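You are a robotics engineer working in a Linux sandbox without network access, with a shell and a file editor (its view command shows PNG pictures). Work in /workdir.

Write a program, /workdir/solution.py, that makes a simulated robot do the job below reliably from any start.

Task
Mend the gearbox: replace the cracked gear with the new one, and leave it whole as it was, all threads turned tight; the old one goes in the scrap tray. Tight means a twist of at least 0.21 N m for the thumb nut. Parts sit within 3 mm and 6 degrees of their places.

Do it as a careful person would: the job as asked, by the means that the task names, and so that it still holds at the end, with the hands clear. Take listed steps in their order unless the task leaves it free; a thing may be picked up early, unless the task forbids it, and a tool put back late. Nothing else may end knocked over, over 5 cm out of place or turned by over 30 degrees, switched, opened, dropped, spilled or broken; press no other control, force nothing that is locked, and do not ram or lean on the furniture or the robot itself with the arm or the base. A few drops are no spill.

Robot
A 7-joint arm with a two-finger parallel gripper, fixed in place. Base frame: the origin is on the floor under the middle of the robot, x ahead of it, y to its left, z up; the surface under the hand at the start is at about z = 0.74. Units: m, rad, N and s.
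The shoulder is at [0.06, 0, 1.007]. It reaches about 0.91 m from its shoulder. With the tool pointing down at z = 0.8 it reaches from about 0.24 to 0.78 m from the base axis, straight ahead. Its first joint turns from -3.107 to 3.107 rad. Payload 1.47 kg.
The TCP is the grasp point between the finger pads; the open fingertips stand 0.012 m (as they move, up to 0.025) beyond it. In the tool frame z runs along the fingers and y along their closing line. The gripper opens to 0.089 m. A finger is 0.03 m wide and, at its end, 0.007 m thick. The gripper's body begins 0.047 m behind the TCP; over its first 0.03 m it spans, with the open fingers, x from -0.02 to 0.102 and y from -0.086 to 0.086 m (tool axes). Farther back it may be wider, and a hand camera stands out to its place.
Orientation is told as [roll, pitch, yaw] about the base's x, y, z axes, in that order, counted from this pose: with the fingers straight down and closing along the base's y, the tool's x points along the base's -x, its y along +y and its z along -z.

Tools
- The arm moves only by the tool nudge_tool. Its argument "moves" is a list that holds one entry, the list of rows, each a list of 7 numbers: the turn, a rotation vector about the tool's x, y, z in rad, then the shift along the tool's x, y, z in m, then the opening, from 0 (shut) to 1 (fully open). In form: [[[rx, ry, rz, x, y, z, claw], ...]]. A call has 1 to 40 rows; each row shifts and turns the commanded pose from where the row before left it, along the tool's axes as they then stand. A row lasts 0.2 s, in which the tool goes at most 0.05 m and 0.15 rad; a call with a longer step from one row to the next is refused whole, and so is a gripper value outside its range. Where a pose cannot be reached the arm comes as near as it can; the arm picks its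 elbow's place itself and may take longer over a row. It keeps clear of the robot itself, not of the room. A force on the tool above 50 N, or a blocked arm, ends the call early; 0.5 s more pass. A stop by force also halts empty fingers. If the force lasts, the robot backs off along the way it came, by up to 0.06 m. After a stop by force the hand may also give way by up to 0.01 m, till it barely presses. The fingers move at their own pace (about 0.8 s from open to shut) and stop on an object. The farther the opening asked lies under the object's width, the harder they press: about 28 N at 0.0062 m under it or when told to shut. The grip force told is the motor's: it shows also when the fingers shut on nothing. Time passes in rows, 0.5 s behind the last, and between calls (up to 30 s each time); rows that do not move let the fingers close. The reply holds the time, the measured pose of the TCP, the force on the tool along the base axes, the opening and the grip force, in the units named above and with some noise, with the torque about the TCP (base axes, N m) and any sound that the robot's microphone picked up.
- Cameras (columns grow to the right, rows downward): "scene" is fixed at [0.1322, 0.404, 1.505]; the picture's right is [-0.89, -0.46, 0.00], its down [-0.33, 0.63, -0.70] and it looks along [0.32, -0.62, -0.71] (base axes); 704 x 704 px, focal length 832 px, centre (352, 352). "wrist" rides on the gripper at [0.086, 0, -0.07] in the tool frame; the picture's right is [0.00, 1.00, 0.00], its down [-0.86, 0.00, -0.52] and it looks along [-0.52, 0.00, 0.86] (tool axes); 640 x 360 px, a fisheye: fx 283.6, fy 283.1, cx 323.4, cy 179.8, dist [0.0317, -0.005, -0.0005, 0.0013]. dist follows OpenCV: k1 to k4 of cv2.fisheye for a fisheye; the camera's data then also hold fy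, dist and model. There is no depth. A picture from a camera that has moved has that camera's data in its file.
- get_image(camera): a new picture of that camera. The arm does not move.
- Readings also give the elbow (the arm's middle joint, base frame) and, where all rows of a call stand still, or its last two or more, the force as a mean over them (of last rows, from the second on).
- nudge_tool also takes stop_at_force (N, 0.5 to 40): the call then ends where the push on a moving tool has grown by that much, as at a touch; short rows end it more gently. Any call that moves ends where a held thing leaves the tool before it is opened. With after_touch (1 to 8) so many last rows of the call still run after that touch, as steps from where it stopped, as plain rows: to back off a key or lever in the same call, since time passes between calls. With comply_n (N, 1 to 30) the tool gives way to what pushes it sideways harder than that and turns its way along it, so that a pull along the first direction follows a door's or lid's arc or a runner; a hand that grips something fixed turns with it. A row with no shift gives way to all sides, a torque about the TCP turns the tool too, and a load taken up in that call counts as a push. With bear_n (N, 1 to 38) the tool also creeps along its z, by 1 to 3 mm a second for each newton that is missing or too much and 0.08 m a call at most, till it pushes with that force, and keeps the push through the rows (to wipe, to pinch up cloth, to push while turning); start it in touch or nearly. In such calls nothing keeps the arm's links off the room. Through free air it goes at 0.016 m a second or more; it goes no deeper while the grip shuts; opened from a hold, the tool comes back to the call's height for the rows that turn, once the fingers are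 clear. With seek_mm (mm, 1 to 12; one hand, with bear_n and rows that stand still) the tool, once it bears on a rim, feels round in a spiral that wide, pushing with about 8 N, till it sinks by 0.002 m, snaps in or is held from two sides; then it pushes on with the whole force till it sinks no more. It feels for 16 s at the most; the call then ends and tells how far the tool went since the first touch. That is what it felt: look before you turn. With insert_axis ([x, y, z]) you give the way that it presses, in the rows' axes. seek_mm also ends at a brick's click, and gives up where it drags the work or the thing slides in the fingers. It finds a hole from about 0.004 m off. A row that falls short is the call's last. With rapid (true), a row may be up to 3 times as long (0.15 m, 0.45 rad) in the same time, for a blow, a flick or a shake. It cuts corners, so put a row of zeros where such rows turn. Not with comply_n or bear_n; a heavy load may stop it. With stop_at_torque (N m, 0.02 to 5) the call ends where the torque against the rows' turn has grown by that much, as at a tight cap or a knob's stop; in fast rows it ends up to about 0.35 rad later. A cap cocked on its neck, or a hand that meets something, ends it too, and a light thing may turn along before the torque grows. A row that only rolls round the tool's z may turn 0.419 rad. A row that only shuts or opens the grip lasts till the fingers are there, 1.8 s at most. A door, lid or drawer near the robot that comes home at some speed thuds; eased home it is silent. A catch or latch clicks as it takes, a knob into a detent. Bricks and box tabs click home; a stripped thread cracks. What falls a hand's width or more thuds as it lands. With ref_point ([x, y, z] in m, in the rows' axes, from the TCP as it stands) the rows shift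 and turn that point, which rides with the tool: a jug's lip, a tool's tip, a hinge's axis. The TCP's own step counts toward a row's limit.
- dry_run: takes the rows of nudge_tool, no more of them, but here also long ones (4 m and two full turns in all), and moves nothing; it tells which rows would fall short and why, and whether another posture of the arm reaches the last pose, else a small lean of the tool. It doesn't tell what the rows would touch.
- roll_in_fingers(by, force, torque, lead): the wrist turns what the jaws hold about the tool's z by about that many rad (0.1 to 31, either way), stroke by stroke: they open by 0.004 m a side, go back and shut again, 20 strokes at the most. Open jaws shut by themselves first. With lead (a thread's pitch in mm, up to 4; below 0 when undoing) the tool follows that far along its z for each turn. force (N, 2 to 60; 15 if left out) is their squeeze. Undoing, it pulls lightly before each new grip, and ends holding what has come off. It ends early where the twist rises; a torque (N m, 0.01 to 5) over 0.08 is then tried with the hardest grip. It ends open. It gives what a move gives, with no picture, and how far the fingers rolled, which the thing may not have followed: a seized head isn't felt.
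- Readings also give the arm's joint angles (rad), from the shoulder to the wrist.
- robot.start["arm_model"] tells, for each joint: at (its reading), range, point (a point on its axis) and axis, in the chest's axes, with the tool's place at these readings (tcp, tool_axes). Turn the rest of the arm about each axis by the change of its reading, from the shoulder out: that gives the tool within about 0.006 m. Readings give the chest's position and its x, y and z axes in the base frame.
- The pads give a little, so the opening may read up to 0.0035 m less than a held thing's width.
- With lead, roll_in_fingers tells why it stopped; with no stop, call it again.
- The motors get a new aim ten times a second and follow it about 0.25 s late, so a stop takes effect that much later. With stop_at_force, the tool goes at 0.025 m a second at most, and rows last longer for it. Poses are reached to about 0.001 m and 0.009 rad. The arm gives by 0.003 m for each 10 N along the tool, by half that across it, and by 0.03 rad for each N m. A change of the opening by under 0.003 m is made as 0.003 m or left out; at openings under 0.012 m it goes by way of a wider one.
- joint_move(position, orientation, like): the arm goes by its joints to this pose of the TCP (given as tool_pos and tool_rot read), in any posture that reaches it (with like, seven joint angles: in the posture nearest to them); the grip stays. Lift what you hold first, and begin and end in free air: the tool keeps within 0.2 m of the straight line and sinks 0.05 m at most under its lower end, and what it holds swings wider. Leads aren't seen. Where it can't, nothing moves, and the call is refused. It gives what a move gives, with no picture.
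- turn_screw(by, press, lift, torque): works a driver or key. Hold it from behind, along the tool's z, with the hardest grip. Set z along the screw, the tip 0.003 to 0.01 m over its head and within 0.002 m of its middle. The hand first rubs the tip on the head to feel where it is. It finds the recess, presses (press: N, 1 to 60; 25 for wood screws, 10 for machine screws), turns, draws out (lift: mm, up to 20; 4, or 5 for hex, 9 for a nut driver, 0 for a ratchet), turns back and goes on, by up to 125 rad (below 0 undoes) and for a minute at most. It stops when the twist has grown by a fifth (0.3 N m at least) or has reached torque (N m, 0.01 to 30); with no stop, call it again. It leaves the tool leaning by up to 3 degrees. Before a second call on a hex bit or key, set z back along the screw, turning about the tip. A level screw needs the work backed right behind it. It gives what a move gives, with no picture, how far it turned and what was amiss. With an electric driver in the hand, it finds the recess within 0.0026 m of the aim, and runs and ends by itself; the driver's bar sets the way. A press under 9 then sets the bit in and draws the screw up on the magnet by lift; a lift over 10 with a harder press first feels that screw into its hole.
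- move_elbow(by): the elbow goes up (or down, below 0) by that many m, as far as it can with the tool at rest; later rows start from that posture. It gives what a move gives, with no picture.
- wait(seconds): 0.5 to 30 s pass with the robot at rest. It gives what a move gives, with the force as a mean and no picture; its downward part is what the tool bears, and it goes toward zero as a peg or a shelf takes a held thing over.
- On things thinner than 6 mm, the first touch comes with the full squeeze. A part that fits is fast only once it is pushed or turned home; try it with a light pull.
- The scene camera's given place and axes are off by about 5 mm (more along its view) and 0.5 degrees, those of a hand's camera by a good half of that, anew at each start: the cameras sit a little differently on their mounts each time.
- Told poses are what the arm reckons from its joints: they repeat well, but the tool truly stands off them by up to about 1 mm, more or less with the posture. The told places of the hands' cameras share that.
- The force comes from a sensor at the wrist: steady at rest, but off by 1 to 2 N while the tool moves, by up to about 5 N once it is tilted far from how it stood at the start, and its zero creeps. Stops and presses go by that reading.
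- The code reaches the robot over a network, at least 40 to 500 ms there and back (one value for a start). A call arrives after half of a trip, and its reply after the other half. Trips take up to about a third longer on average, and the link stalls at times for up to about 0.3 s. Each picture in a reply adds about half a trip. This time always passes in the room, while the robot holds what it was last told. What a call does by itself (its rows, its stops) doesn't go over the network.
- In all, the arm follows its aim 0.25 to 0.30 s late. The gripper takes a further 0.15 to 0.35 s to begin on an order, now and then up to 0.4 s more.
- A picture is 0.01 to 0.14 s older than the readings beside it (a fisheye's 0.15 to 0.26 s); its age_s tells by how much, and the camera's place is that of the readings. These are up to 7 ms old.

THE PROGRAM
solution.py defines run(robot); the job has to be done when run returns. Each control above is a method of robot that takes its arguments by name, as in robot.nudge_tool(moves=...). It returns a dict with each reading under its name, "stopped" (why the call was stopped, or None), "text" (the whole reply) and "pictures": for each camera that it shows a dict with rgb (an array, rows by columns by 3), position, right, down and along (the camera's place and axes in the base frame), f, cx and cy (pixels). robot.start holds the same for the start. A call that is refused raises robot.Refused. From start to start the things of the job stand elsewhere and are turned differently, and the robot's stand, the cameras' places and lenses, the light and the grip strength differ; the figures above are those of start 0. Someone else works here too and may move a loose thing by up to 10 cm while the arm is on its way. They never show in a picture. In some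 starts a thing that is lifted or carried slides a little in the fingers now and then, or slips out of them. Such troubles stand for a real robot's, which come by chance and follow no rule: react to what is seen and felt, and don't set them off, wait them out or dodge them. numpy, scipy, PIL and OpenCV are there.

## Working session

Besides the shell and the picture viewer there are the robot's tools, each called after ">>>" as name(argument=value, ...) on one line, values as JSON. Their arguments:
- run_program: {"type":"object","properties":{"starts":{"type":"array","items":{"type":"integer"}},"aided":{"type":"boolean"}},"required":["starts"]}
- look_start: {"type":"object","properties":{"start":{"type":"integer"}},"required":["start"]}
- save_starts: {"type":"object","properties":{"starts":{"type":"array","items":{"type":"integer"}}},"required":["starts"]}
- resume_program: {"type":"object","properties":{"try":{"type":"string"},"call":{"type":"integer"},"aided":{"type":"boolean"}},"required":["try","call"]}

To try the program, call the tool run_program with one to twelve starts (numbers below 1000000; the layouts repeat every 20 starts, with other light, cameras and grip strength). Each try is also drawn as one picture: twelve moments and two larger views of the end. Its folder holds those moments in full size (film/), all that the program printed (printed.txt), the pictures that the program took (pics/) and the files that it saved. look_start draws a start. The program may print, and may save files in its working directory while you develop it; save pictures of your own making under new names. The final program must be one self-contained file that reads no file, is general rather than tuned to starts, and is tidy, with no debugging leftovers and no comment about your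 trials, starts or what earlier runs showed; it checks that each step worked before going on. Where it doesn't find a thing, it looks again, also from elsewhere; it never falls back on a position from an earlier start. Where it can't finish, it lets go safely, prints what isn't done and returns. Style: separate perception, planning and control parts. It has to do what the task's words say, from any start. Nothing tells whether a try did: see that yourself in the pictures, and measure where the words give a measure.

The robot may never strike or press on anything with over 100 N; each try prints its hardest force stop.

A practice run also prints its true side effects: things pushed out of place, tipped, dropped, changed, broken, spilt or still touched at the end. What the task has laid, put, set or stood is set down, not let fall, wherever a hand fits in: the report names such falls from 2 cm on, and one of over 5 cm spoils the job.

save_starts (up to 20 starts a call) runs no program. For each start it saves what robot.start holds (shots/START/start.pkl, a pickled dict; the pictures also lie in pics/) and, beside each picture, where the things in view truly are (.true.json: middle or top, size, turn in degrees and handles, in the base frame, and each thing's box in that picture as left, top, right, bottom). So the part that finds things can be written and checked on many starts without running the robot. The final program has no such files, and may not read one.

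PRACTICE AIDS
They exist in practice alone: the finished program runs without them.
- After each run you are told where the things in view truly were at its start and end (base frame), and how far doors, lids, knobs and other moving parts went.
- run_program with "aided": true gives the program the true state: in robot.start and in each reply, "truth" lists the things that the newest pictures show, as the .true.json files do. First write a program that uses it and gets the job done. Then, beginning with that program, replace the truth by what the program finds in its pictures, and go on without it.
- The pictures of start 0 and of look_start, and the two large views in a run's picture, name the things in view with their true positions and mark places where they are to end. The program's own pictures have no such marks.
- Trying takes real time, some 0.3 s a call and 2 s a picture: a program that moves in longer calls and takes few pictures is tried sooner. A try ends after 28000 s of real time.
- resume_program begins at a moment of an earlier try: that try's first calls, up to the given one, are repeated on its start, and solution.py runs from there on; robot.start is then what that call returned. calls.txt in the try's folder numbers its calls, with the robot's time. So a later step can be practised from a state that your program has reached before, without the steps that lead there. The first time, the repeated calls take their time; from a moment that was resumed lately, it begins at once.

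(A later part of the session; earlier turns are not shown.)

```bash
cd /workdir; cat src/d_control.py
```

```text
# ======================================================================================
# Control
# ======================================================================================

class Arm:
    """Moves the hand and watches over what it holds."""
    ROW_SHIFT, ROW_TURN, ROW_ROLL, MOST_ROWS = 0.04, 0.14, 0.4, 36

    def __init__(self, robot):
        self.robot = robot
        self.reading = robot.start if "tool_pos" in robot.start else robot.wait(seconds=0.5)
        self.claw = min(self.opening / FULL_OPENING, 1.0)
        self.lean = 0.0
        self.held_width = None

    # ------------------------------------------------------------ readings

    @property
    def tool(self):
        turn = Rotation.from_euler("xyz", self.reading["tool_rot"]).as_matrix()
        return Pose(np.array(self.reading["tool_pos"], float), turn @ hand_axes(0.0))

    @property
    def yaw(self):
        closing = self.tool.axes[:, 1]
        return float(np.arctan2(-closing[0], closing[1]))

    @property
    def height(self):
        return self.reading["tool_pos"][2]

    @property
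    def opening(self):
        return self.reading["grip_width"]

    @property
    def wrist(self):
        """The last joint's angle as it would be with the elbow up."""
        joint = self.reading["joint angles"][6]
        return joint + wrap(wrist_for(self.tool.pos, self.yaw) - joint)

    @property
    def is_twisted(self):
        """Whether the elbow has wandered off to the side."""
        return abs(self.reading["joint angles"][2]) > 1.0

    @property
    def lift_force(self):
        return self.reading.get("mean force", self.reading["ft_force"])[2]

    # ------------------------------------------------------------ calls

    def _call(self, control, **arguments):
        try:
            self.reading = control(**arguments)
        except self.robot.Refused as refusal:
            raise Trouble(f"the robot refused: {refusal}") from refusal
        stopped = self.reading["stopped"]
        if self.held_width is not None and (self.opening < self.held_width - 0.006 or "left the tool" in (stopped or "")):
            self.held_width = None
            raise Slipped("it slipped out of the fingers")
        return stopped

    def _send(self, rows, rest=0, **options):
        """Run rows of turn and shift. Gives the reason if the call was stopped."""
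        rows = [[*map(float, row), self.claw] for row in list(rows) + [np.zeros(6)] * rest]
        return self._call(self.robot.nudge_tool, moves=[rows], **options)

    def _glide(self, pos, turn, count, rest):
        """Shift, yaw and take up the wanted lean, easing in and out."""
        start, shift = self.tool.axes, pos - self.tool.pos
        leaning = Rotation.from_matrix(start.T @ hand_axes(self.yaw, self.lean)).as_rotvec()
        count = max(count, int(1.3 * (abs(turn) + np.linalg.norm(leaning)) / self.ROW_TURN) + 1)
        even = np.arange(1, count + 1) / count
        rows, axes, done = [], start, 0.0
        for share in even - 0.045 * np.sin(2 * np.pi * even):
            after = turn_about(Z, turn * share) @ start @ turn_about(leaning, share)
            rows.append([*Rotation.from_matrix(axes.T @ after).as_rotvec(), *(axes.T @ shift) * (share - done)])
            axes, done = after, share
        return self._send(rows, rest)

    # ------------------------------------------------------------ through free air

    def turn_to(self, pos, yaw):
        """The turn about the vertical that leads to a yaw at a place, with the wrist in its range."""
        return self.wrist + wrap(bearing(pos) - bearing(self.tool.pos)) - wrist_for(pos, yaw)

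    def move(self, pos, yaw=None, rest=1):
        """Go in a straight line; a large turn is mostly made before setting off."""
        pos = np.array(pos, float)
        count = min(int(1.3 * np.linalg.norm(pos - self.tool.pos) / self.ROW_SHIFT) + 2, self.MOST_ROWS)
        turn = 0.0 if yaw is None else self.turn_to(pos, yaw)
        excess = abs(turn) - count * self.ROW_TURN / 1.3
        if excess > 0.4:
            self.roll(-np.sign(turn) * excess)
            turn = self.turn_to(pos, yaw)
        stopped = self._glide(pos, turn, count, rest)
        if stopped or np.linalg.norm(self.tool.pos - pos) > 0.015:
            raise Trouble(f"the arm did not get to {np.round(pos, 3)}: {stopped or 'out of reach'}")

    def rise_to(self, z):
        if self.height < z - 0.003:
            self.move([*self.tool.pos[:2], z], rest=0)

    def lean_to(self, lean):
        if lean != self.lean:
            self.lean = lean
            self.move(self.tool.pos)

    def swing(self, pos, yaw):
        """Go by the joints into the posture with the elbow up. Only high over the table."""
        self.lean = 0.0
        self._call(self.robot.joint_move, position=[float(v) for v in pos], orientation=[0.0, 0.0, float(wrap(yaw))],
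                   like=[bearing(pos), 0.1, 0.0, 1.9, 0.0, 1.1, float(wrist_for(pos, yaw))])

    def can_take_up(self, stance, over):
        """Whether the arm can go towards a stance at a height, lean, go over it and sink into it."""
        upright, leaning = hand_axes(stance.yaw), stance.tool.axes
        stage, above = np.r_[staging_place(stance.pos), over], np.r_[stance.pos[:2], over]
        rows = [[0, 0, -self.turn_to(stage, stance.yaw), *self.tool.local(stage)],
                [*Rotation.from_matrix(upright.T @ leaning).as_rotvec(), 0, 0, 0],
                [0, 0, 0, *(above - stage) @ leaning],
                [0, 0, 0, *(stance.pos - above) @ leaning]]
        try:
            reply = self.robot.dry_run(moves=[[[*map(float, row), self.claw] for row in rows]])
        except self.robot.Refused:
            return False
        return not reply.get("would fall short")

    # ------------------------------------------------------------ close to things

    def align(self, target, point=np.zeros(3), yaw=None, within=0.0008):
        """Bring a point of the tool frame exactly over a place, by small steps."""
        for _ in range(5):
            error = (np.asarray(target) - self.tool.place(point)) * [1, 1, 0]
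            turn = 0.0 if yaw is None else wrap(yaw - self.yaw)
            if np.linalg.norm(error) < within and abs(turn) < 0.004:
                return
            count = int(max(np.linalg.norm(error) / self.ROW_SHIFT, abs(turn) / self.ROW_TURN)) + 1
            error = error if np.linalg.norm(error) > 0.003 else 0.55 * error
            self._send([[0, 0, -0.8 * turn / count, *(self.tool.axes.T @ error) / count]] * count, rest=1)

    def slide(self, rise, step=0.004, rest=0, **options):
        """Go straight up or down. Gives the reason if it was stopped."""
        count = min(int(abs(rise) / step) + 1, self.MOST_ROWS)
        return self._send([[0, 0, 0, *(self.tool.axes[2] * rise / count)]] * count, rest, **options)

    def feel_down(self, z, enough, force=4.0, step=0.002):
        """Sink towards `z`; true if something bears. A touch above `enough` is tried once more."""
        for _ in range(5):
            before = self.height
            if not self.slide(z - before, step, stop_at_force=force):
                return False
            if self.height < enough or before - self.height < 0.0007:
                break
        return True

    def draw_up(self, z):
        """Lift what is held to a height, without forcing it. False if it sticks."""
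        return any(not self.slide(z - self.height, 0.005, stop_at_force=10) for _ in range(3))

    def wipe(self, shift):
        """Go along the table, bearing down lightly."""
        count = int(np.linalg.norm(shift) / 0.003) + 1
        self._send([[0, 0, 0, *(self.tool.axes.T @ shift / count)]] * count, bear_n=5)

    def feel_for_hole(self):
        self._send([], rest=3, bear_n=5, seek_mm=5)

    def roll(self, angle, sink=0.0, pace=ROW_ROLL, **options):
        """Turn about the fingers' own axis; positive is the way that tightens a nut."""
        count = min(int(abs(angle) / pace) + 1, self.MOST_ROWS)
        return self._send([[0, 0, angle / count, 0, 0, sink / count]] * count, **options)

    # ------------------------------------------------------------ the fingers

    def set_opening(self, width):
        self.held_width = None
        self.claw = min(width / FULL_OPENING, 1.0)
        self._send([], rest=1)

    def grip(self, width):
        """Shut the fingers on something that should be this wide."""
        self.set_opening(0.0)
        if abs(self.opening - width) > 0.004:
            raise Trouble(f"the fingers shut to {self.opening:.3f} m, not {width:.3f} m")
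        self.held_width = self.opening

    def tighten(self, torque):
        """Twist a nut with the hardest grip. True if the twist rose to the torque."""
        self.held_width = None
        self._call(self.robot.roll_in_fingers, by=1.5, force=60, torque=torque, lead=1000 * THREAD_PITCH)
        self.claw = min(self.opening / FULL_OPENING, 1.0)
        return "rose to the torque" in self.reading["text"]



class Hand:
    """Takes, carries and lays down parts, keeping them and itself clear of the rest."""

    def __init__(self, arm, kit):
        self.arm, self.kit = arm, kit
        self.part = None            # what it carries
        self.in_hand = None         # the pose of what it has gripped, in the tool frame

    # ------------------------------------------------------------ getting about

    @property
    def drop(self):
        """How far the fingers and their load may hang under the TCP."""
        if self.part is None:
            return FINGERTIP
        leans = (0.0, self.arm.lean, standing_lean(self.in_hand))
        return max(load_drop(self.part.kind, self.in_hand, lean) for lean in leans)

    @property
    def travel_height(self):
        return self.kit.table + HEADROOM + self.drop

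    def safe_height(self, start, end):
        radius = COVER_HALF[0] if self.part is self.kit.cover else 0.05
        return max(self.kit.layout.safe_height(start, end, radius, self.drop), self.travel_height)

    def rise(self):
        """Go straight up to where nothing is in the way, and stand the hand upright."""
        arm = self.arm
        arm.rise_to(self.travel_height)
        if arm.lean and not is_in_reach(arm.tool.pos):
            arm.move([*staging_place(arm.tool.pos), arm.height])
        arm.lean_to(0.0)

    def soar(self, place, yaw):
        """Go high over a place, or as near to it as is easy, into the arm's best posture."""
        pos = np.r_[within_reach(place, 0.32, 0.62), self.travel_height + 0.19]
        self.rise()
        self.arm.rise_to(pos[2])
        self.arm.swing(pos, yaw)

    def hover(self, place, yaw, extra=0.0):
        """Go over a place, to the travel height or some way above it."""
        arm = self.arm
        self.rise()
        if self.part is None and arm.is_twisted:
            self.soar(place, yaw)
        z = self.travel_height + extra
        safe = self.safe_height(arm.tool.pos, place)
        arm.rise_to(max(z, safe))
        arm.move([*place[:2], max(z, safe)], yaw)
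        if safe > z:
            arm.move([*place[:2], z])

    def take_up_first(self, stances):
        """Hover and lean over the first of some stances that the arm can do, and give it."""
        self.rise()
        for stance in islice(stances, 60):
            if abs(stance.lean) < 0.1 or self.arm.can_take_up(stance, self.travel_height):
                self.hover(staging_place(stance.pos), stance.yaw)
                self.arm.lean_to(stance.lean)
                if not is_in_reach(stance.pos):
                    self.arm.move([*stance.pos[:2], self.arm.height])
                return stance
        raise Trouble("the hand cannot get there")

    # ------------------------------------------------------------ taking

    def open_for(self, part):
        self.arm.set_opening(open_width(part.kind.width))

    def sink_to(self, z, margin, step):
        """Go down through what should be free air."""
        if self.arm.feel_down(z, z + margin, 6.0, step) and self.arm.height > z + margin:
            raise Trouble("the hand met something on its way down")

    def aim_at(self, part):
        square = self.arm.yaw + wrap(part.pose.yaw - self.arm.yaw, np.pi)
        self.arm.align(part.pose.pos, yaw=square if part.kind is COVER else None)

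    def come_over(self, part):
        """Bring the open fingers just above an upright part."""
        z = part.pose.pos[2] + part.kind.height + FINGERTIP + 0.008
        if part.mounted:
            z = max(z, self.kit.table + SHAFT_TOP + FINGERTIP + 0.004)
        self.sink_to(z, 0.003, 0.005)
        self.aim_at(part)

    def close_on(self, part):
        """Sink round an upright part from just above it, and grip it."""
        arm = self.arm
        z = part.pose.pos[2] + part.kind.grip_height
        self.sink_to(z, 0.002, 0.004)
        if abs(arm.height - z) > 0.0006:
            arm.slide(z - arm.height)
        arm.grip(part.kind.width)
        flipped = abs(wrap(part.pose.yaw - arm.yaw)) > np.pi / 2
        self.in_hand = Pose(arm.tool.local(part.pose.pos) * [1, 0, 1],
                            hand_axes(0.0).T @ turn_about(Z, np.pi * flipped))

    def carry(self, part, caught_till=0.0):
        """Lift the gripped part; up to a height of its foot, it may catch on something."""
        self.part, part.mounted = part, False
        z = min(caught_till + self.drop, self.travel_height)
        if z > self.arm.height and not self.arm.draw_up(z):
            raise Trouble(f"the {part.name} sticks")
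        self.rise()

    def take_off(self, part):
        """Lift a gear or the cover off the box."""
        self.open_for(part)
        self.hover(part.pose.pos, self.kit.layout.box_yaw(part, self.arm.wrist))
        self.come_over(part)
        self.close_on(part)
        self.carry(part, self.kit.table + part.kind.post + 0.004)

    def drag(self, part, shift):
        """Press the shut fingers on a part, and draw it along the table."""
        arm = self.arm
        stance = self.kit.layout.press_stance(part, shift, arm.wrist)
        self.hover(stance.pos, stance.yaw)
        arm.set_opening(0.0)
        self.sink_to(stance.pos[2] + 0.008, 0.003, 0.005)
        arm.feel_down(stance.pos[2] - 0.004, stance.pos[2] + 0.002)
        arm.wipe(shift)
        self.kit.layout.missed.clear()
        part.pose = Pose(part.pose.pos + shift, part.pose.axes)
        self.rise()

    def seize(self, part, stances):
        """Take a part that lies anyhow."""
        arm, layout = self.arm, self.kit.layout
        stance = self.take_up_first(stances)
        layout.missed.append(stance)
        arm.set_opening(open_width(stance.width))
        arm.align(stance.pos)
        self.sink_to(stance.pos[2], 0.005, 0.004)
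        arm.grip(stance.width)
        layout.missed.clear()
        self.in_hand = arm.tool.relative(part.pose)
        self.carry(part, self.kit.table + HEADROOM)

    # ------------------------------------------------------------ laying down

    def set_down(self, z):
        """Lower the TCP towards a height till the part stands. Gives how far above it that was."""
        if not self.arm.feel_down(z + 0.012, z + 0.012, 5.0, 0.005):
            self.arm.feel_down(z - 0.008, z + 0.002, 3.0)
        return self.arm.height - z

    def let_go(self):
        """Open the fingers and draw them clear."""
        arm = self.arm
        if self.part is not None:
            self.part.pose = arm.tool.compose(self.in_hand)
        self.part = None
        if arm.claw == 0:
            arm.set_opening(open_width(arm.opening))
        arm.slide(0.025, 0.01)
        self.rise()

    def park(self):
        """Lay the carried part on a bare spot of the table."""
        arm, part, layout = self.arm, self.part, self.kit.layout
        for _ in range(4):
            stance = self.take_up_first(layout.ways_to_stand(part, self.in_hand, arm.opening, arm.wrist))
            early = self.set_down(stance.pos[2])
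            if early < 0.012:
                self.let_go()
                part.pose = Pose.upright([*part.pose.pos[:2], self.kit.table], part.pose.yaw)
                part.astray |= early > 0.004
                layout.spots.pop(part, None)
                return
            layout.rule_out(arm.tool.compose(self.in_hand), part.kind)
        raise Trouble(f"no bare spot was found for the {part.name}")

    def recover(self):
        """Get the hand empty and clear, whatever went wrong."""
        for remedy in (self._park_load, self._ground_load, self.let_go):
            try:
                remedy()
            except Trouble as trouble:
                print(f"Trouble in recovering: {trouble}")

    def _park_load(self):
        if self.part is not None and self.arm.held_width is not None:
            self.carry(self.part, self.kit.table + HEADROOM)
            self.park()

    def _ground_load(self):
        if self.part is not None and self.arm.held_width is not None:
            self.set_down(self.kit.table + self.drop)
```

```bash
cd /workdir; cat src/e_job.py
```

```text
# ======================================================================================
# The job
# ======================================================================================

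TIGHT = 0.33                # N m, with a margin over what is asked
TRIES = 8


class Scout:
    """Moves the hand camera about to find things, and keeps the kit up to date."""

    def __init__(self, eyes, hand, kit):
        self.eyes, self.hand, self.arm, self.kit = eyes, hand, hand.arm, kit

    def three_wrists(self):
        """Wrist angles that show a thing from all round, the nearest first."""
        return np.array([2.0, 0.0, -2.0]) * (1 if self.arm.wrist > 0 else -1)

    def overview(self, place, wrist):
        """A picture from high up, with the place near its middle."""
        yaw = yaw_for(place, wrist)
        self.hand.soar(place[:2] + 0.06 * hand_axes(yaw)[:2, 0], yaw)
        return self.eyes.wrist()

    def close_views(self, place):
        """Slanting pictures of a place from three sides."""
        views = []
        self.arm.set_opening(FULL_OPENING)
        for wrist in self.three_wrists():
            yaw = yaw_for(place, wrist)
            stand = within_reach(place[:2] + 0.08 * hand_axes(yaw)[:2, 0], *REACH)
            self.hand.hover(stand, yaw, max(self.hand.safe_height(stand, stand) - self.hand.travel_height, 0.03))
            views.append(self.eyes.wrist())
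        return views

    # ------------------------------------------------------------ the survey

    def survey(self):
        """Find the gearbox, the loose things and the bare parts of the table."""
        kit = self.kit
        box, views = self.find_box()
        box = self.calibrate_on_nuts(box, views)
        views = [view.remounted(self.eyes.mount) for view in views]
        for part in (kit.new, kit.tray):
            found = [pose for view in views for pose in find_all(view, part.kind, kit.table, box.pos, 0.42)]
            part.pose = found[0] if found else self.search(part, box.pos)
        kit.layout = Layout(box, TableMap(views, box), kit.parts)
        for part in kit.parts:
            if part.mounted:
                kit.layout.mount(part)
        for part in (kit.cover, *kit.nuts, kit.green, kit.blue):
            kit.layout.reserve_spot(part)

    def find_box(self):
        """The gearbox's rough frame, and pictures of the table round it from three sides."""
        for view in self.first_looks():
            guess = find_gearbox(view, self.kit.table)
            if guess is None:
                continue
            views = [self.overview(guess.pos, wrist) for wrist in self.three_wrists()]
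            boxes = [box for box in (find_gearbox(view, self.kit.table) for view in views)
                     if box is not None and flat_distance(box.pos, guess.pos) < 0.05]
            if boxes:
                return Pose(np.mean([box.pos for box in boxes], 0), boxes[0].axes), views
        raise Trouble("the gearbox is nowhere to be seen")

    def first_looks(self):
        yield self.eyes.scene()
        yield self.eyes.wrist()
        for way in (0.0, 0.7, -0.7):
            yield self.overview(0.5 * turn_about(Z, way)[:, 0], 2.0)

    def calibrate_on_nuts(self, box, views):
        """Look at both nuts from all round and touch one; this fixes the box and the camera."""
        studs = box.place([[nut.station, 0, 0] for nut in self.kit.nuts])[:, :2]
        views = list(views)
        for stud, over in ((1, 0.085), (0, 0.05)):
            place = [*studs[stud], self.kit.table + NUT.seat + NUT.height + over]
            for wrist in self.three_wrists():
                self.arm.move(place, yaw_for(place, wrist))
                views.append(self.eyes.wrist())
        studs = self.solve_mount(views, studs, (0.016, 0.004))
        self.feel_height(studs[0])
        studs = self.solve_mount(views, studs, (0.008, 0.002))
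        way = studs[1] - studs[0]
        return Pose.upright([*studs.mean(0), self.kit.table], np.arctan2(way[1], way[0]))

    def solve_mount(self, views, studs, slacks):
        """Correct the hand camera's mount by the pictures of the nuts. Gives the studs' places."""
        foot = self.kit.table + NUT.seat
        for slack in slacks:
            sightings = []
            for view in (view.remounted(self.eyes.mount) for view in views):
                for number, stud in enumerate(studs):
                    nut = measure(view, NUT, Pose.upright([*stud, foot]), slack)
                    if nut is not None:
                        sightings.append((view.picture, number, view.camera.project(nut.place(NUT.height * Z))))
            if min(sum(s[1] == number for s in sightings) for number in (0, 1)) < 3:
                raise Trouble("the nuts do not show well enough")
            self.eyes.mount, studs, error = calibrate(sightings, studs, foot + NUT.height)
        if error > 1.0:
            raise Trouble("the pictures of the nuts do not agree")
        return studs

    def feel_height(self, stud):
        """Touch a nut's top with the shut fingers; the table lies a known way under it."""
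        arm = self.arm
        touch = self.kit.table + NUT.seat + NUT.height + FINGERTIP
        arm.set_opening(0.0)
        arm.move([*stud, touch + 0.018])
        for force, step in ((4.0, 0.002), (2.5, 0.001)):
            if not arm.feel_down(arm.height - 0.034, -np.inf, force, step):
                raise Trouble("the fingers found no nut to touch")
            felt = arm.height
            arm.slide(0.004)
        self.kit.table += felt - touch
        self.hand.rise()

    # ------------------------------------------------------------ things that stand on the table

    def spot(self, view, part, near, reach):
        """The part's pose on the table if this picture shows it, leaving out its twin."""
        twins = [p for p in self.kit.parts if p is not part and p.kind is part.kind]
        for pose in find_all(view, part.kind, self.kit.table, near, reach):
            if all(flat_distance(pose.pos, twin.pose.pos) > 0.015 for twin in twins):
                last = pose.yaw if part.pose is None else part.pose.yaw
                return Pose.upright(pose.pos, last + wrap(pose.yaw - last, np.pi))
        return None

    def places_round(self, near):
        """Places to look at from above when a thing is not where it was, each with a wrist angle."""
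        for shift, wrist in (((0, 0), -1.6), ((0, 0), 1.6), ((0, 0.2), -1.6), ((0, -0.2), 1.6), ((-0.1, 0), 0.0)):
            yield near[:2] + turn_about(Z, bearing(near))[:2, :2] @ shift, wrist

    def search(self, part, near):
        """Look for a part from above and from several sides."""
        for place, wrist in self.places_round(near):
            pose = self.spot(self.overview(place, wrist), part, near, 0.45)
            if pose is not None:
                return pose
        raise Trouble(f"the {part.name} is nowhere to be seen")

    def sight(self, part, within=0.006):
        """Bring the part's pose up to date. True if it still stands where it was thought to."""
        view, before = self.eyes.wrist(), part.pose
        found = measure(view, part.kind, before, 0.005) or self.spot(view, part, before.pos, 0.16)
        part.pose = found or self.search(part, before.pos)
        return (found is not None and flat_distance(found.pos, before.pos) < within
                and abs(wrap(found.yaw - before.yaw)) < 16 * within)

    # ------------------------------------------------------------ things that may lie anyhow

    def spot_fallen(self, views, part, near, reach):
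        """The pose of a part that may lie any way up if these pictures show it, leaving out its look-alikes."""
        layout = self.kit.layout
        if part.kind is COVER:
            return next(filter(None, (self.spot(view, part, near, reach) for view in views)), None)
        views = [view.remounted(self.eyes.mount) for view in views]
        for other in self.kit.look_alikes(part):
            for view, piece in product(views, other.pose.place(rims_of(other.kind))):
                view.hide(piece)
        return find_fallen(views, part.kind, near, reach, layout.table, layout.obstacles(part),
                           lambda pos: layout.could_be_at(part, pos))

    def search_fallen(self, part, near):
        for place, _ in self.places_round(near):
            views = [self.overview(place, wrist) for wrist in self.three_wrists()]
            pose = self.spot_fallen(views, part, place, 0.3)
            if pose is not None:
                return pose
        raise Trouble(f"the {part.name} is nowhere to be seen")

    def locate(self, part):
        """Find a part that may be anywhere and any way up, also back on its shaft or studs."""
        layout = self.kit.layout
        for _ in range(4):
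            near, seat = part.pose.pos, layout.seat(part)
            views = self.close_views(near)
            rise = rise_over_seat(views, part.kind, seat) if flat_distance(near, seat.pos) < 0.06 else None
            if rise is not None:
                layout.mount(part, rise)
                return
            part.pose = self.spot_fallen(views, part, near, 0.13) or self.search_fallen(part, near)
            part.mounted = False
            if flat_distance(part.pose.pos, near) < 0.035:
                self.refresh_round(part, views)
                return
        raise Trouble(f"the {part.name} could not be pinned down")

    def refresh_round(self, part, views):
        """Measure the loose things next to a fallen part anew, as it may have shifted them."""
        for other in self.kit.parts:
            if other is not part and not other.mounted and distance_to(other.kind, other.pose, part.pose.pos) < 0.08:
                found = [pose for pose in (measure(view, other.kind, other.pose) for view in views) if pose]
                if found:
                    other.pose = Pose.upright(np.median([p.pos for p in found], 0), np.median([p.yaw for p in found]))

    # ------------------------------------------------------------ checks

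    def check_hold(self):
        """Measure where the carried part sits between the fingers; trouble if it has slid."""
        hand = self.hand
        shift = shift_in_hand(self.eyes.wrist(), hand.part.kind, hand.in_hand) or 0.0
        if abs(shift) > 0.002:
            raise Slipped(f"the {hand.part.name} has slid in the fingers")

    def shows_home(self, part):
        """Whether one picture shows a part fully down in its place."""
        rise = rise_over_seat([self.eyes.wrist()], part.kind, self.kit.layout.seat(part))
        return rise is not None and rise < HOME_SLACK[part.kind.shape]

    def check_home(self, part):
        """Make sure that a part which has been let go is fully down in its place."""
        self.kit.layout.mount(part)
        if not self.shows_home(part):
            self.locate(part)
        if not self.kit.is_home(part):
            raise Trouble(f"the {part.name} is not down in its place")

    def check_scrapped(self, gear):
        tray = self.kit.tray
        self.hand.open_for(gear)
        self.hand.hover(tray.pose.pos, self.kit.layout.grip_stance(gear, tray.pose, self.arm.wrist).yaw, 0.07)
        self.sight(tray)
        seen = measure(self.eyes.wrist(), gear.kind, Pose.upright([*gear.pose.pos[:2], self.kit.table + TRAY_FLOOR]))
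        if seen is None:
            self.locate(gear)
        else:
            gear.pose = seen
        if not self.kit.is_in_tray(gear):
            raise Trouble(f"the {gear.name} is not in the tray")


class Job:
    """The steps of the repair, each tried till it has been seen or felt to work."""

    def __init__(self, robot):
        self.kit = Kit()
        self.arm = Arm(robot)
        self.hand = Hand(self.arm, self.kit)
        self.scout = Scout(Eyes(robot, self.arm), self.hand, self.kit)

    @property
    def layout(self):
        return self.kit.layout

    def steps(self):
        """The whole job: what each step is called, its method, and the parts it is given."""
        kit = self.kit
        yield "survey the table", self.scout.survey, ()
        for part in (*kit.nuts, kit.cover, kit.green, kit.blue):
            yield f"take off the {part.name}", self.lay_aside, (part,)
        yield "put the cracked gear in the tray", self.scrap, (kit.cracked,)
        for gear in (kit.new, kit.blue, kit.green):
            yield f"fit the {gear.name}", self.fit_gear, (gear,)
        yield "fit the cover", self.fit_cover, (kit.cover,)
        for nut in kit.nuts:
            yield f"screw on the {nut.name}", self.fit_nut, (nut,)
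        yield "see that the cracked gear is still in the tray", self.scrap, (kit.cracked,)

    def run(self):
        steps = list(self.steps())
        while steps and (self.attempt(*steps[0]) or self.can_wait(steps)):
            steps.pop(0)
        print("Not done: " + "; ".join(name for name, _, _ in steps) if steps else "The gearbox is mended.")

    @staticmethod
    def can_wait(steps):
        """Whether the first of some steps has got its part off the box, and a later one sees to it again."""
        first, *later = [parts for _, _, parts in steps]
        return first in later and not first[0].mounted

    def attempt(self, name, method, parts):
        tries = TRIES
        while tries > 0:
            try:
                for part in parts:
                    self.retrieve(part)
                method(*parts)
                return True
            except Trouble as trouble:
                print(f"Trouble at '{name}': {trouble}")
                tries -= 0.4 if isinstance(trouble, Slipped) else 1
                for part in filter(None, (*parts, self.hand.part)):
                    part.astray = True
                self.hand.recover()
        return False

    # ------------------------------------------------------------ loose parts

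    def retrieve(self, part):
        """If a part has gone astray, find it, and stand it on the table unless it rests well."""
        for _ in range(8):
            if not part.astray:
                return
            self.scout.locate(part)
            part.astray = not self.kit.is_settled(part)
            if part.astray:
                self.work_free(part)
        raise Trouble(f"the {part.name} cannot be set upright")

    def work_free(self, part):
        """Make room round a fallen part if it needs that, or else move it to a bare spot."""
        kit, hand = self.kit, self.hand
        stances = self.layout.ways_to_seize(part, part.pose)
        shift = self.layout.way_out(part, stances[0]) if stances else None
        if part is not kit.cracked and kit.is_in_tray(part) and kit.is_in_tray(kit.cracked):
            self.retrieve(kit.cracked)
            self.pick_up(kit.cracked, self.arm.wrist)
            hand.park()
        elif shift is not None:
            hand.drag(part, shift)
        else:
            hand.seize(part, stances)
            hand.park()

    def pick_up(self, part, wrist):
        """Take a part from the table; follow it if it has been moved, and free it if it is hemmed in."""
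        hand = self.hand
        for _ in range(8):
            stance = self.layout.grip_stance(part, part.pose, wrist)
            hand.open_for(part)
            hand.hover(stance.pos, stance.yaw)
            if not self.scout.sight(part):
                continue
            shift = self.layout.way_out(part, stance)
            if shift is not None:
                hand.drag(part, shift)
                continue
            hand.come_over(part)
            if self.scout.sight(part):
                hand.aim_at(part)
                hand.close_on(part)
                hand.carry(part)
                return
        raise Trouble(f"the {part.name} could not be pinned down")

    def dismount(self, part):
        if part.kind is NUT:
            self.unscrew(part)
        else:
            self.hand.take_off(part)

    def lay_aside(self, part):
        """Take a part off the box, if it is on it, and stand it on the table."""
        if part.mounted:
            self.dismount(part)
            self.hand.park()
            if not part.astray:
                self.scout.sight(part)
            self.retrieve(part)

    def scrap(self, gear):
        if gear.mounted:
            self.dismount(gear)
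        elif not self.kit.is_in_tray(gear):
            self.pick_up(gear, self.arm.wrist)
        if self.hand.part is gear:
            self.lay_in_tray(gear)
        self.scout.check_scrapped(gear)

    def lay_in_tray(self, gear):
        hand, tray = self.hand, self.kit.tray
        for _ in range(5):
            yaw = self.layout.grip_stance(gear, tray.pose, self.arm.wrist).yaw
            hand.hover(tray.pose.pos - 0.04 * hand_axes(yaw)[:, 0], yaw, 0.03)
            if not self.scout.sight(tray, 0.02):
                continue
            hand.hover(tray.pose.pos, yaw)
            if hand.set_down(self.kit.table + TRAY_FLOOR + hand.drop) < 0.015:
                hand.let_go()
                return
        raise Trouble("the tray could not be pinned down")

    # ------------------------------------------------------------ putting together

    def offer(self, part, yaw):
        """Hold the carried part exactly over its shaft or studs. Gives the TCP's height when home."""
        arm, hand, seat = self.arm, self.hand, self.layout.seat(part)
        hand.hover(seat.pos, yaw)
        if part.kind is not COVER:
            self.scout.check_hold()
        arm.move([*seat.pos[:2], self.kit.table + part.kind.post + 0.006 + hand.in_hand.pos[2]])
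        arm.align(seat.pos, hand.in_hand.pos, yaw if part.kind is COVER else None, 0.0005)
        return seat.pos[2] + hand.in_hand.pos[2]

    def fit_gear(self, gear):
        self.lay_aside(gear)
        self.pick_up(gear, self.arm.wrist)
        self.lower_gear(gear, self.offer(gear, self.layout.box_yaw(gear, self.arm.wrist)))
        self.hand.let_go()
        self.scout.check_home(gear)

    def lower_gear(self, gear, home):
        """Feel a gear onto its shaft, and turn it a little whenever its teeth land on others."""
        arm = self.arm
        for _ in range(10):
            arm.feel_down(home - 0.004, home + 0.002)
            rise = arm.height - home
            if rise < 0.002 or rise < 0.009 and self.scout.shows_home(gear):
                return
            if rise > SHAFT_TOP - gear.kind.seat - 0.004:
                self.scout.check_hold()
                arm.feel_for_hole()
            else:
                arm.slide(0.003)
                arm.roll(0.3 * 2 * np.pi / TEETH)
        raise Trouble(f"the {gear.name} does not go home")

    def fit_cover(self, cover):
        arm, hand, seat = self.arm, self.hand, self.layout.seat(cover)
        self.lay_aside(cover)
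        self.pick_up(cover, arm.wrist)
        yaw = seat.yaw + np.pi * (hand.in_hand.axes[0, 0] > 0)
        home = self.offer(cover, yaw)
        for along in (0, 0.0012, -0.0012, 0.0024, -0.0024):
            arm.align(seat.place(along * X), hand.in_hand.pos, yaw)
            arm.feel_down(home - 0.004, home + 0.002)
            rise = arm.height - home
            if rise < 0.009:
                break
            arm.slide(0.003)
        else:
            raise Trouble("the cover does not go over the studs")
        hand.let_go()
        self.layout.mount(cover)
        if rise > 0.002:
            self.scout.check_home(cover)

    # ------------------------------------------------------------ the threads

    def comes_away(self, unloaded):
        """Pull lightly on the gripped nut. If the thread still holds it, ease off again."""
        self.arm.slide(0.0025, rest=3)
        if self.arm.lift_force < unloaded - 3.0:
            self.arm.slide(-0.0025)
            return False
        return not self.arm.slide(0.008, 0.002, stop_at_force=8)

    def face_nut(self, nut, wrist):
        """Hover over a stud with the wrist wound up. Gives the force reading in free air."""
        stud = self.layout.seat(nut).pos
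        self.hand.hover(stud, yaw_for(stud, wrist))
        self.arm.roll(wrist - self.arm.wrist, rest=2)
        return self.arm.lift_force

    def rewind(self, nut, wrist):
        """Open round the nut and turn the hand back for the next stroke."""
        arm = self.arm
        self.hand.open_for(nut)
        arm.roll(wrist - arm.wrist, sink=arm.height - nut.pose.pos[2] - NUT.grip_height, rest=2)
        arm.align(nut.pose.pos, FINGERTIP / 2 * Z)

    def stroke(self, nut, wrist, **options):
        """Turn the gripped nut till the wrist is at an angle. Gives the reason if it was stopped."""
        arm, before = self.arm, self.arm.wrist
        lead = THREAD_PITCH / (2 * np.pi)
        stopped = arm.roll(wrist - before, sink=(wrist - before) * lead, **options)
        self.layout.mount(nut, np.clip(self.layout.rise_of(nut) - (arm.wrist - before) * lead, 0.0, 0.0085))
        return stopped

    def unscrew(self, nut):
        self.hand.open_for(nut)
        unloaded = self.face_nut(nut, WRIST_LIMIT)
        self.hand.come_over(nut)
        for _ in range(12):
            self.hand.close_on(nut)
            self.stroke(nut, -WRIST_LIMIT)
            if self.layout.rise_of(nut) > 0.005 and self.comes_away(unloaded):
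                self.hand.carry(nut)
                return
            self.rewind(nut, WRIST_LIMIT)
        raise Trouble(f"the {nut.name} does not come off")

    def start_thread(self, nut):
        """Set the nut on its stud and turn it till the thread holds it."""
        arm = self.arm
        self.lay_aside(nut)
        self.pick_up(nut, -WRIST_LIMIT)
        for _ in range(3):
            unloaded = self.face_nut(nut, -WRIST_LIMIT)
            home = self.offer(nut, arm.yaw)
            arm.feel_down(home + 0.003, home + 0.009)
            if arm.height > home + 0.0105:
                arm.feel_for_hole()
            arm.roll(WRIST_LIMIT - arm.wrist, pace=0.3, bear_n=4, stop_at_torque=0.15)
            rise = min(arm.height - home, 0.007)
            if not self.comes_away(unloaded):
                self.hand.part = None
                self.layout.mount(nut, rise)
                return
        raise Trouble(f"the thread of the {nut.name} does not catch")

    def fit_nut(self, nut):
        arm, hand = self.arm, self.hand
        if nut.mounted and self.layout.rise_of(nut) < 0.006:
            hand.open_for(nut)
            self.face_nut(nut, -WRIST_LIMIT)
            hand.come_over(nut)
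        else:
            self.start_thread(nut)
        for _ in range(12):
            self.rewind(nut, -WRIST_LIMIT)
            arm.grip(NUT.width)
            pace = 0.4 if self.layout.rise_of(nut) > 0.0025 else 0.25
            if self.stroke(nut, WRIST_LIMIT, pace=pace, stop_at_torque=0.12):
                break
        self.layout.mount(nut)
        self.rewind(nut, -0.5)
        if not any(arm.tighten(TIGHT) for _ in range(4)):
            raise Trouble(f"the {nut.name} does not get tight")
        hand.let_go()
        self.scout.check_home(nut)


def run(robot):
    Job(robot).run()
```

```bash
cd /workdir; cat dev/t7.py; cat dev/sol.py; cat dev/rec.py; cat dev/trace.py
```

```text
exec(open('/workdir/dev/sol.py').read())
import re
from multiprocessing import Pool
NAMES={'nut':'thumb nut','green':'green gear','blue':'blue gear','cracked':'cracked gear','new':'new gear'}
KINDS={'nut':NUT,'green':GREEN,'blue':BLUE,'cracked':CRACKED,'new':NEW}
def sets(r):
    out=[]; cur=None; part=None
    for l in open(f'/workdir/runs/{r}/trace.txt'):
        m=re.search(r'> locate\((\w+)',l)
        if m: part=m.group(1)
        if '> close_views' in l: cur=[]
        m=re.search(r'PIC (\d+)',l)
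        if m and cur is not None: cur.append(int(m.group(1)))
        if '< close_views' in l: out.append((part,cur)); cur=None
    return out
def one(a):
    r,part,idx=a; L=LOGS[r]; kind=KINDS[part]
    mid=np.mean([L[i]['pos'] for i in idx],0)
    ts=[t for i in idx for t in things(L[i]['truth'],NAMES[part])]
    if not ts: return f'{r} {part} {idx[0]} no truth'
    t=min(ts,key=lambda t:flat_distance(t['centre'],mid)); views=[view_of(L[i]) for i in idx]
    t0=time.process_time(); res=[]
    orig=Outline._best
    def spy(self,*a): x=orig(self,*a); res.append(x); return x
    Outline._best=spy
    p=find_fallen(views,kind,np.array(t['centre']),0.03,L[idx[0]]["table"],np.zeros((0,3)),lambda p:True); Outline._best=orig
    s=f"{r[4:]} {part} {idx[0]} true t{t['tilt']} z{t['centre'][2]}"
    if p is None: return s+' NONE '+str([round(m,2) for _,m in res])
    o=Outline(views,kind,np.array(t["centre"]),L[idx[0]]["table"],np.zeros((0,3)))
    per=[o._best([x],[0,1],[3],o._on_table)[1] for x in sorted(rest_tilts(kind))]
    return s+' -> t%.0f err %s'%(np.degrees(p.tilt),np.round((p.place(kind.height/2*Z)-t['centre'])*1e3).astype(int))+' fits '+' '.join('%.0f:%.2f'%(np.degrees(q.tilt),m) for q,m in res[:3])+' rest '+str(np.round(per,2))+' %.1fs'%(time.process_time()-t0)
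if __name__=='__main__':
    step=int(sys.argv[1]); LOGS={r:log(r) for r in sys.argv[2:]}
    jobs=[(r,p,i) for r in LOGS for p,i in sets(r) if p in KINDS][::step]
    with Pool(2) as P: print('\n'.join(P.map(one,jobs)))
import sys,glob,pickle,json,time
exec(''.join(open(f).read() for f in sorted(glob.glob('/workdir/src/[a-e]_*.py'))))
np.set_printoptions(precision=2,suppress=True,linewidth=200)
def things(tr,name):
    T=tr['things'] if isinstance(tr,dict) else tr
    return [t for t in T if t['name']==name and 'centre' in t]
def log(r):
    L=pickle.load(open(f'/workdir/runs/{r}/log.pkl','rb'))
    return L
def rgb_of(e):
    a=e['pic']['rgb']
    return cv2.imdecode(a,1) if a.ndim<3 else a
def tool_of(pos,rot): return Pose(np.array(pos,float),Rotation.from_euler('xyz',rot).as_matrix()@np.diag([-1.,1,-1]))
def view_of(e,mount=None):
    p={**e['pic'],'rgb':rgb_of(e)}
    if e['cam']!='wrist': return View(p)
    tool=tool_of(e['pos'],e['rot'])
    if e.get('tic') is not None: p['position']=tool.pos-Camera(p).pose.axes@e['tic']
    if mount is None: mount=e['mount'] if e.get('mount') is not None else np.zeros(6)
    return View(p,mount,tool,e['w'])
def foot(t): return np.array([*t['centre'][:2],t['foot_top_z'][0]])
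def sheet(ims,path,cols=2,scale=1.0):
    ims=[cv2.resize(i,None,fx=scale,fy=scale,interpolation=cv2.INTER_CUBIC) for i in ims]
    h=max(i.shape[0] for i in ims); w=max(i.shape[1] for i in ims)
    rows=(len(ims)+cols-1)//cols; out=np.zeros((rows*h,cols*w,3),np.uint8)
    for k,i in enumerate(ims): out[k//cols*h:k//cols*h+i.shape[0],k%cols*w:k%cols*w+i.shape[1]]=i
    cv2.imwrite(path,out[...,::-1])
# condensed recovery story of a run: python dev/rec.py RUN [from_line]
exec(open('/workdir/dev/t7.py').read().split("def one(a)")[0])
import re
NAMES['cover']='acrylic cover'
r=sys.argv[1]; L=log(r); S=iter(sets(r)); on=False; last=''
for n,l in enumerate(open(f'/workdir/runs/{r}/trace.txt')):
    l=l.strip(); o=None
    if l.startswith('INJECT') and 'END' not in l: o=l; on=True
    if l.startswith('< close_views'):
        part,idx=next(S); mid=np.mean([L[i]['pos'] for i in idx],0)
        ts=[t for i in idx for t in things(L[i]['truth'],NAMES[part])] if L[idx[0]]['truth'] else []
        t=min(ts,key=lambda t:flat_distance(t['centre'],mid)) if ts else None
        o='  pics %d true %s'%(idx[0],t and (t['centre'],t['tilt']))
    if l.startswith('. find_fallen'): o='    found '+l.split('-> ')[1]
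    if l.startswith('. rise_over_seat') and on and not l.endswith('None'): o='    rise'+l.split('->')[1]
    if l.startswith('< take_up_first') and on: o='      '+l[16:70]
    if l.startswith(('> drag','> seize','> park','> search','> pick_up','> shove')) and on: o='    '+l[:70]
    if l.startswith('#') and 'force on the tool' in l and on: o='        stop '+re.search(r' p(\[.*?\])',l).group(1)
    if l.startswith('< attempt'): on=False
    if l.startswith('!!'):
        on=True
        if l!=last: o='    '+l[:90]
    last=l
    if o and n>=int(sys.argv[2] if len(sys.argv)>2 else 0): print(n,o)


# ---- development tracing (not part of the final file)
import pickle as _pk, functools as _ft, traceback as _tb
_T=dict(f=None,depth=0,log=[],n=0,last=None)
def _w(s): _T['f'].write('  '*_T['depth']+s+'\n'); _T['f'].flush()
def _fmt(x):
    if isinstance(x,Part): return x.name
    if isinstance(x,Kind): return x.shape
    if isinstance(x,Stance): return 'S(%s y%.2f l%.2f w%.3f)'%(np.round(x.pos*1e3,1).tolist(),x.yaw,x.lean,x.width)
    if isinstance(x,Pose): return 'P(%s %.3f t%.1f)'%(np.round(x.pos*1e3,1).tolist(),x.yaw,np.degrees(x.tilt))
    if isinstance(x,(float,np.floating)): return '%.4f'%x
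    if isinstance(x,np.ndarray): return str(np.round(x,4).tolist()) if x.size<10 else 'arr'
    if isinstance(x,(list,tuple)): return '['+', '.join(_fmt(i) for i in x)+']' if len(x)<8 else 'list%d'%len(x)
    if x is None or isinstance(x,(bool,int,str,np.bool_)): return str(x)
    return type(x).__name__
def _wrap(fn,name,skip,quiet=False):
    @_ft.wraps(fn)
    def g(*a,**k):
        if quiet:
            r=fn(*a,**k); _w('. %s(%s) -> %s'%(name,', '.join(_fmt(x) for x in a[skip:]),_fmt(r))); return r
        _w('> %s(%s)'%(name,', '.join(_fmt(x) for x in a[skip:]))); _T['depth']+=1
        try: r=fn(*a,**k)
        except Exception as e: _w('!! %r'%e); raise
        finally: _T['depth']-=1
        if r is not None: _w('< %s %s'%(name,_fmt(r)))
        return r
    return g
for _c in (Job,Scout,Hand):
  for _n,_f in list(vars(_c).items()):
    if callable(_f) and _n not in('__init__','steps','run','first_looks','hover','rise','safe_height','three_wrists','places_round','open_for','sink_to','aim_at','_park_load','_ground_load','can_wait'): setattr(_c,_n,_wrap(_f,_n,1))
for _n in ('fit_pose','calibrate','find_gearbox','rise_over_seat','shift_in_hand','find_fallen'): globals()[_n]=_wrap(globals()[_n],_n,{'calibrate':3,'rise_over_seat':1,'shift_in_hand':1,'find_fallen':1}.get(_n,2),True)
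Outline.best_pose=_wrap(Outline.best_pose,'best_pose',1,True)
class _Spy:
    def __init__(s,r): s.r=r; s.start=r.start; s.Refused=r.Refused; _T['last']=r.start
    def __getattr__(s,name):
        def call(**k):
            r=_T.get('inject',lambda f,n,k:f(**k))(getattr(s.r,name),name,k); _T['n']+=1
            if name=='get_image':
                L=_T['last']; job=_T.get('job'); p=dict(r['pictures'][k['camera']])
                _T['log'].append(dict(tag=str(_T['n']),cam=k['camera'],pic=p,pos=L.get('tool_pos'),rot=L.get('tool_rot'),w=L.get('grip_width'),truth=r.get('truth'),mount=job and job.scout.eyes.mount,tic=job and job.scout.eyes.tcp_in_camera,table=job and job.kit.table,held=job and job.hand.part and job.hand.part.name,in_hand=job and job.hand.in_hand and (job.hand.in_hand.pos,job.hand.in_hand.axes),box=job and job.layout and (job.layout.box.pos,job.layout.box.yaw)))
                h=''
                if job and job.hand.part and r.get('truth'):
                    tr=r['truth']; tr=tr['things'] if isinstance(tr,dict) else tr
                    tl=job.arm.tool
                    c=[t for t in tr if 'centre' in t and flat_distance(t['centre'],tl.pos)<0.02 and abs(t['centre'][2]-tl.pos[2])<0.06]
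                    h=' TRUE '+' '.join('%s %s tilt %s'%(t['name'],np.round(tl.local(t['centre'])*1e3,1),t['tilt']) for t in c)
                _w('#%d PIC %d %s%s'%(_T['n'],len(_T['log'])-1,k['camera'],h))
            elif name=='dry_run':
                _w('#%d dry_run %r'%(_T['n'],str(r.get('would fall short'))[:100]))
            else:
                _T['last']=r
                o={a:b for a,b in k.items() if a!='moves'}
                m=np.array(k['moves'][0]) if 'moves' in k else None
                extra=[l for l in r['text'].split('\n') if not l.startswith(('clock','tool_','ft_','grip','joint','elbow','chest','mean force','stopped in'))]
                _w('#%d %s %s t%.0f p%s r%s F%s Tz%s w%.4f q%s %s %s'%(_T['n'],name if m is None else '%dr'%len(m),o or '',r['clock'],np.round(np.array(r['tool_pos'])*1e3,1).tolist(),r['tool_rot'],r.get('mean force',r['ft_force']),r['ft_torque'][2],r['grip_width'],' '.join('%.1f'%q for q in r['joint angles']),(r['stopped'] or '')[:110],extra or ''))
            return r
        return call
def run(robot):
    _T['f']=open('trace.txt','w')
    try:
        job=Job(_Spy(robot)); _T['job']=job; job.run()
    except Exception: _w(_tb.format_exc()); print(_tb.format_exc()[-600:])
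    finally:
        print('clock',_T['last']['clock'],'calls',_T['n'],'pics',len(_T['log']))
        for e in _T['log']: e['pic']['rgb']=cv2.imencode('.png',e['pic']['rgb'])[1]
        _pk.dump(_T['log'],open('log.pkl','wb'))
```

```bash
cd /workdir; cat dev/inject2.py; python dev/rec.py 025_start3 | tail -40; python dev/rec.py 025_start9 | tail -30
```

```text
# ---- development fault injector: leaves the carried part in an awkward place to exercise the recovery
_I=dict(n=0,rng=None,busy=False)
def _target(job,rng):
    kit,lay,part=job.kit,job.layout,job.hand.part; r=part.kind.radius
    what=rng.choice(PLACES)
    if what=='traywall':
        o=outline(TRAY_HALF,-r-0.002); p=kit.tray.pose.place(o[rng.integers(len(o))])
    elif what=='intray':
        p=kit.tray.pose.place([rng.uniform(-1,1)*(0.06-r),rng.uniform(-1,1)*(0.05-r),0])
    elif what=='plate':
        o=outline(PLATE_HALF,-r*rng.uniform(0.3,1.1)); p=lay.box.place(o[rng.integers(len(o))])
    elif what=='onbox':
        p=lay.box.place([rng.uniform(-0.1,0.1),rng.uniform(-0.025,0.025),0])
    elif what=='other':
        os_=[q for q in kit.parts if not q.mounted and q is not part and q is not kit.tray]
        q=os_[rng.integers(len(os_))]; p=q.pose.pos+(q.kind.radius+r*rng.uniform(0.5,1.1))*turn_about(Z,rng.uniform(0,6.3))[:,0]
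    else:
        for _ in range(100):
            b=bearing(job.arm.tool.pos)+rng.uniform(-0.35,0.35); p=np.r_[SHOULDER+rng.uniform(0.70,0.78)*np.array([np.cos(b),np.sin(b)]),kit.table]
            if np.linalg.norm(lay.strangers[:,:2]-p[:2],axis=1).min()>r+0.01: break
    return what,p
def _inject(f,name,k):
    job=_T.get('job')
    if job is None or _I['busy']: return f(**k)
    if _I['rng'] is None: _I['rng']=np.random.default_rng([SEED,int(abs(job.scout.eyes.tcp_in_camera).sum()*1e7)])
    rng=_I['rng']; hand,arm=job.hand,job.arm
    if name=='nudge_tool' and hand.part is not None and arm.held_width is not None and not hand.part.astray and arm.height>hand.travel_height-0.004 \
            and hand.part.kind.shape in SHAPES and _I['n']<MOST and 'bear_n' not in k and 'stop_at_force' not in k and len(k['moves'][0])>3 and rng.random()<RATE:
        _I['n']+=1; _I['busy']=True; n0=_T['depth']
        what,p=_target(job,rng); tumble=rng.random()<TUMBLE
        lean=rng.uniform(0.8,1.25) if tumble else (0.55 if what=='far' else 0.0)
        _w('INJECT %s %s lean %.2f'%(hand.part.name,what,lean)); print('inject',hand.part.name,what,'tumble'*int(tumble))
        back,yaw0,z=arm.tool.pos.copy(),arm.yaw,hand.travel_height+0.01
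        yaw=yaw_for(p,0.0 if what=='far' else rng.uniform(-1,1)*(0.8 if tumble else 2.4))
        tcp=p-hand_axes(yaw,lean)@hand.in_hand.place(hand.part.kind.middle*Z); held=arm.held_width
        try:
            arm.move([*staging_place(tcp),z],yaw); arm.lean_to(lean); arm.move([*tcp[:2],z])
            for zz in np.arange(z,job.kit.table+hand.drop+0.006,-0.005):
                if clearance(np.vstack([job.layout.obstacles(hand.part),job.layout.strangers]),Stance(np.r_[tcp[:2],zz-0.005],yaw,lean,arm.opening))<0.003: break
            arm.feel_down(zz,1.0,3.0,0.005)
        except Trouble as t: _w('inject trouble %s'%t)
        arm.set_opening(arm.opening+0.012); arm.slide(0.0,rest=3)
        arm.rise_to(z); arm.move([*staging_place(arm.tool.pos),arm.height]); arm.lean_to(0.0)
        d=back-arm.tool.pos; d[2]=0; d*=min(1,0.15/np.linalg.norm(d))
        arm.move(arm.tool.pos+d)
        _w('INJECT END'); _I['busy']=False; arm.held_width=held; arm.claw=0.0
        r=dict(f(moves=[[[0,0,0,0,0,0,0]]])); r['stopped']='the held thing left the tool (injected)'
        return r
    return f(**k)
_T['inject']=_inject
1142         stop [308.6, 549.3, 794.8]
1158   pics 76 true ([0.312, 0.574, 0.752], 180)
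1164     found P([308.4, 565.9, 745.9] 1.157 t29.1)
1171     > drag(nut at the green gear, [-0.0078, 0.029, 0.0])
1175         stop [306.8, 564.7, 794.5]
1176         stop [307.0, 565.1, 794.5]
1179     !! Trouble('the nut at the green gear cannot be set upright')
1198   pics 79 true ([0.308, 0.592, 0.752], 180)
1204     found P([302.9, 586.1, 745.2] 0.858 t25.3)
1211     > seize(nut at the green gear, [])
1213     !! Trouble('the hand cannot get there')
1232   pics 82 true ([0.308, 0.592, 0.752], 180)
1235     found P([306.4, 584.1, 745.6] 1.418 t28.5)
1242     > seize(nut at the green gear, [])
1244     !! Trouble('the hand cannot get there')
1263   pics 85 true ([0.308, 0.592, 0.752], 180)
1266     found P([305.0, 585.2, 744.6] 1.289 t25.3)
1273     > seize(nut at the green gear, [])
1275     !! Trouble('the hand cannot get there')
1294   pics 88 true ([0.308, 0.592, 0.752], 180)
1297     found P([306.3, 584.6, 745.0] 1.442 t26.8)
1304     > seize(nut at the green gear, [])
1306     !! Trouble('the hand cannot get there')
1325   pics 91 true ([0.308, 0.592, 0.752], 180)
1328     found P([304.6, 585.3, 744.5] 1.141 t25.1)
1335     > seize(nut at the green gear, [])
1337     !! Trouble('the hand cannot get there')
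1356   pics 94 true ([0.308, 0.592, 0.752], 180)
1359     found P([306.0, 585.2, 744.4] 1.462 t23.7)
1366     > seize(nut at the green gear, [])
1368     !! Trouble('the hand cannot get there')
1387   pics 97 true ([0.308, 0.592, 0.752], 180)
1390     found P([307.7, 592.2, 761.9] 1.088 t158.0)
1397     > drag(nut at the green gear, [0.0078, 0.029, 0.0])
1401         stop [304.9, 586.7, 794.6]
1402         stop [304.4, 586.3, 794.6]
1418   pics 100 true ([0.311, 0.605, 0.752], 180)
1421     found P([310.1, 597.7, 744.7] 1.555 t24.8)
1428     > seize(nut at the green gear, [])
1430     !! Trouble('the hand cannot get there')
1024     found P([378.5, 554.1, 743.7] 0.407 t17.2)
1031     > seize(nut at the green gear, [S([380.1, 554.8, 773.0] y3.55 l-0.30 w
1037       S([380.1, 554.8, 773.0] y3.55 l-0.30 w0.029)
1044     > park()
1048       S([621.2, 166.6, 768.1] y2.35 l0.00 w0.029)
1051         stop [621.2, 166.6, 769.0]
1071   pics 65 true ([0.631, 0.157, 0.749], 0)
1074     found P([630.5, 156.8, 739.9] 0.165 t0.0)
1080     > pick_up(nut at the green gear, -2.7500)
1118 INJECT nut at the green gear traywall lean 1.10
1131     !! Slipped('it slipped out of the fingers')
1151   pics 72 true ([0.398, 0.421, 0.749], 0)
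1154     found P([389.0, 484.0, 745.9] -1.828 t44.5)
1166   pics 75 true ([0.388, 0.478, 0.752], 46)
1169     found P([388.7, 484.5, 745.9] -1.772 t44.5)
1179     > drag(nut at the green gear, [-0.026, -0.015, 0.0])
1183         stop [385.6, 482.5, 792.5]
1198   pics 78 true ([0.377, 0.472, 0.752], 46)
1201     found P([382.7, 476.2, 748.5] -2.475 t57.0)
1211     > seize(nut at the green gear, list23)
1215       S([375.2, 470.2, 774.4] y-2.48 l0.00 w0.029)
1222     > park()
1227       S([632.8, 159.3, 771.4] y2.88 l-0.35 w0.030)
1230         stop [632.6, 159.9, 772.1]
1250   pics 81 true ([0.637, 0.163, 0.749], 0)
1253     found P([636.5, 163.6, 739.9] 0.000 t0.0)
1259     > pick_up(nut at the green gear, -2.7500)
1292         stop [621.7, 266.0, 846.9]
1296         stop [621.7, 265.9, 845.6]
1346     rise -0.0002
```

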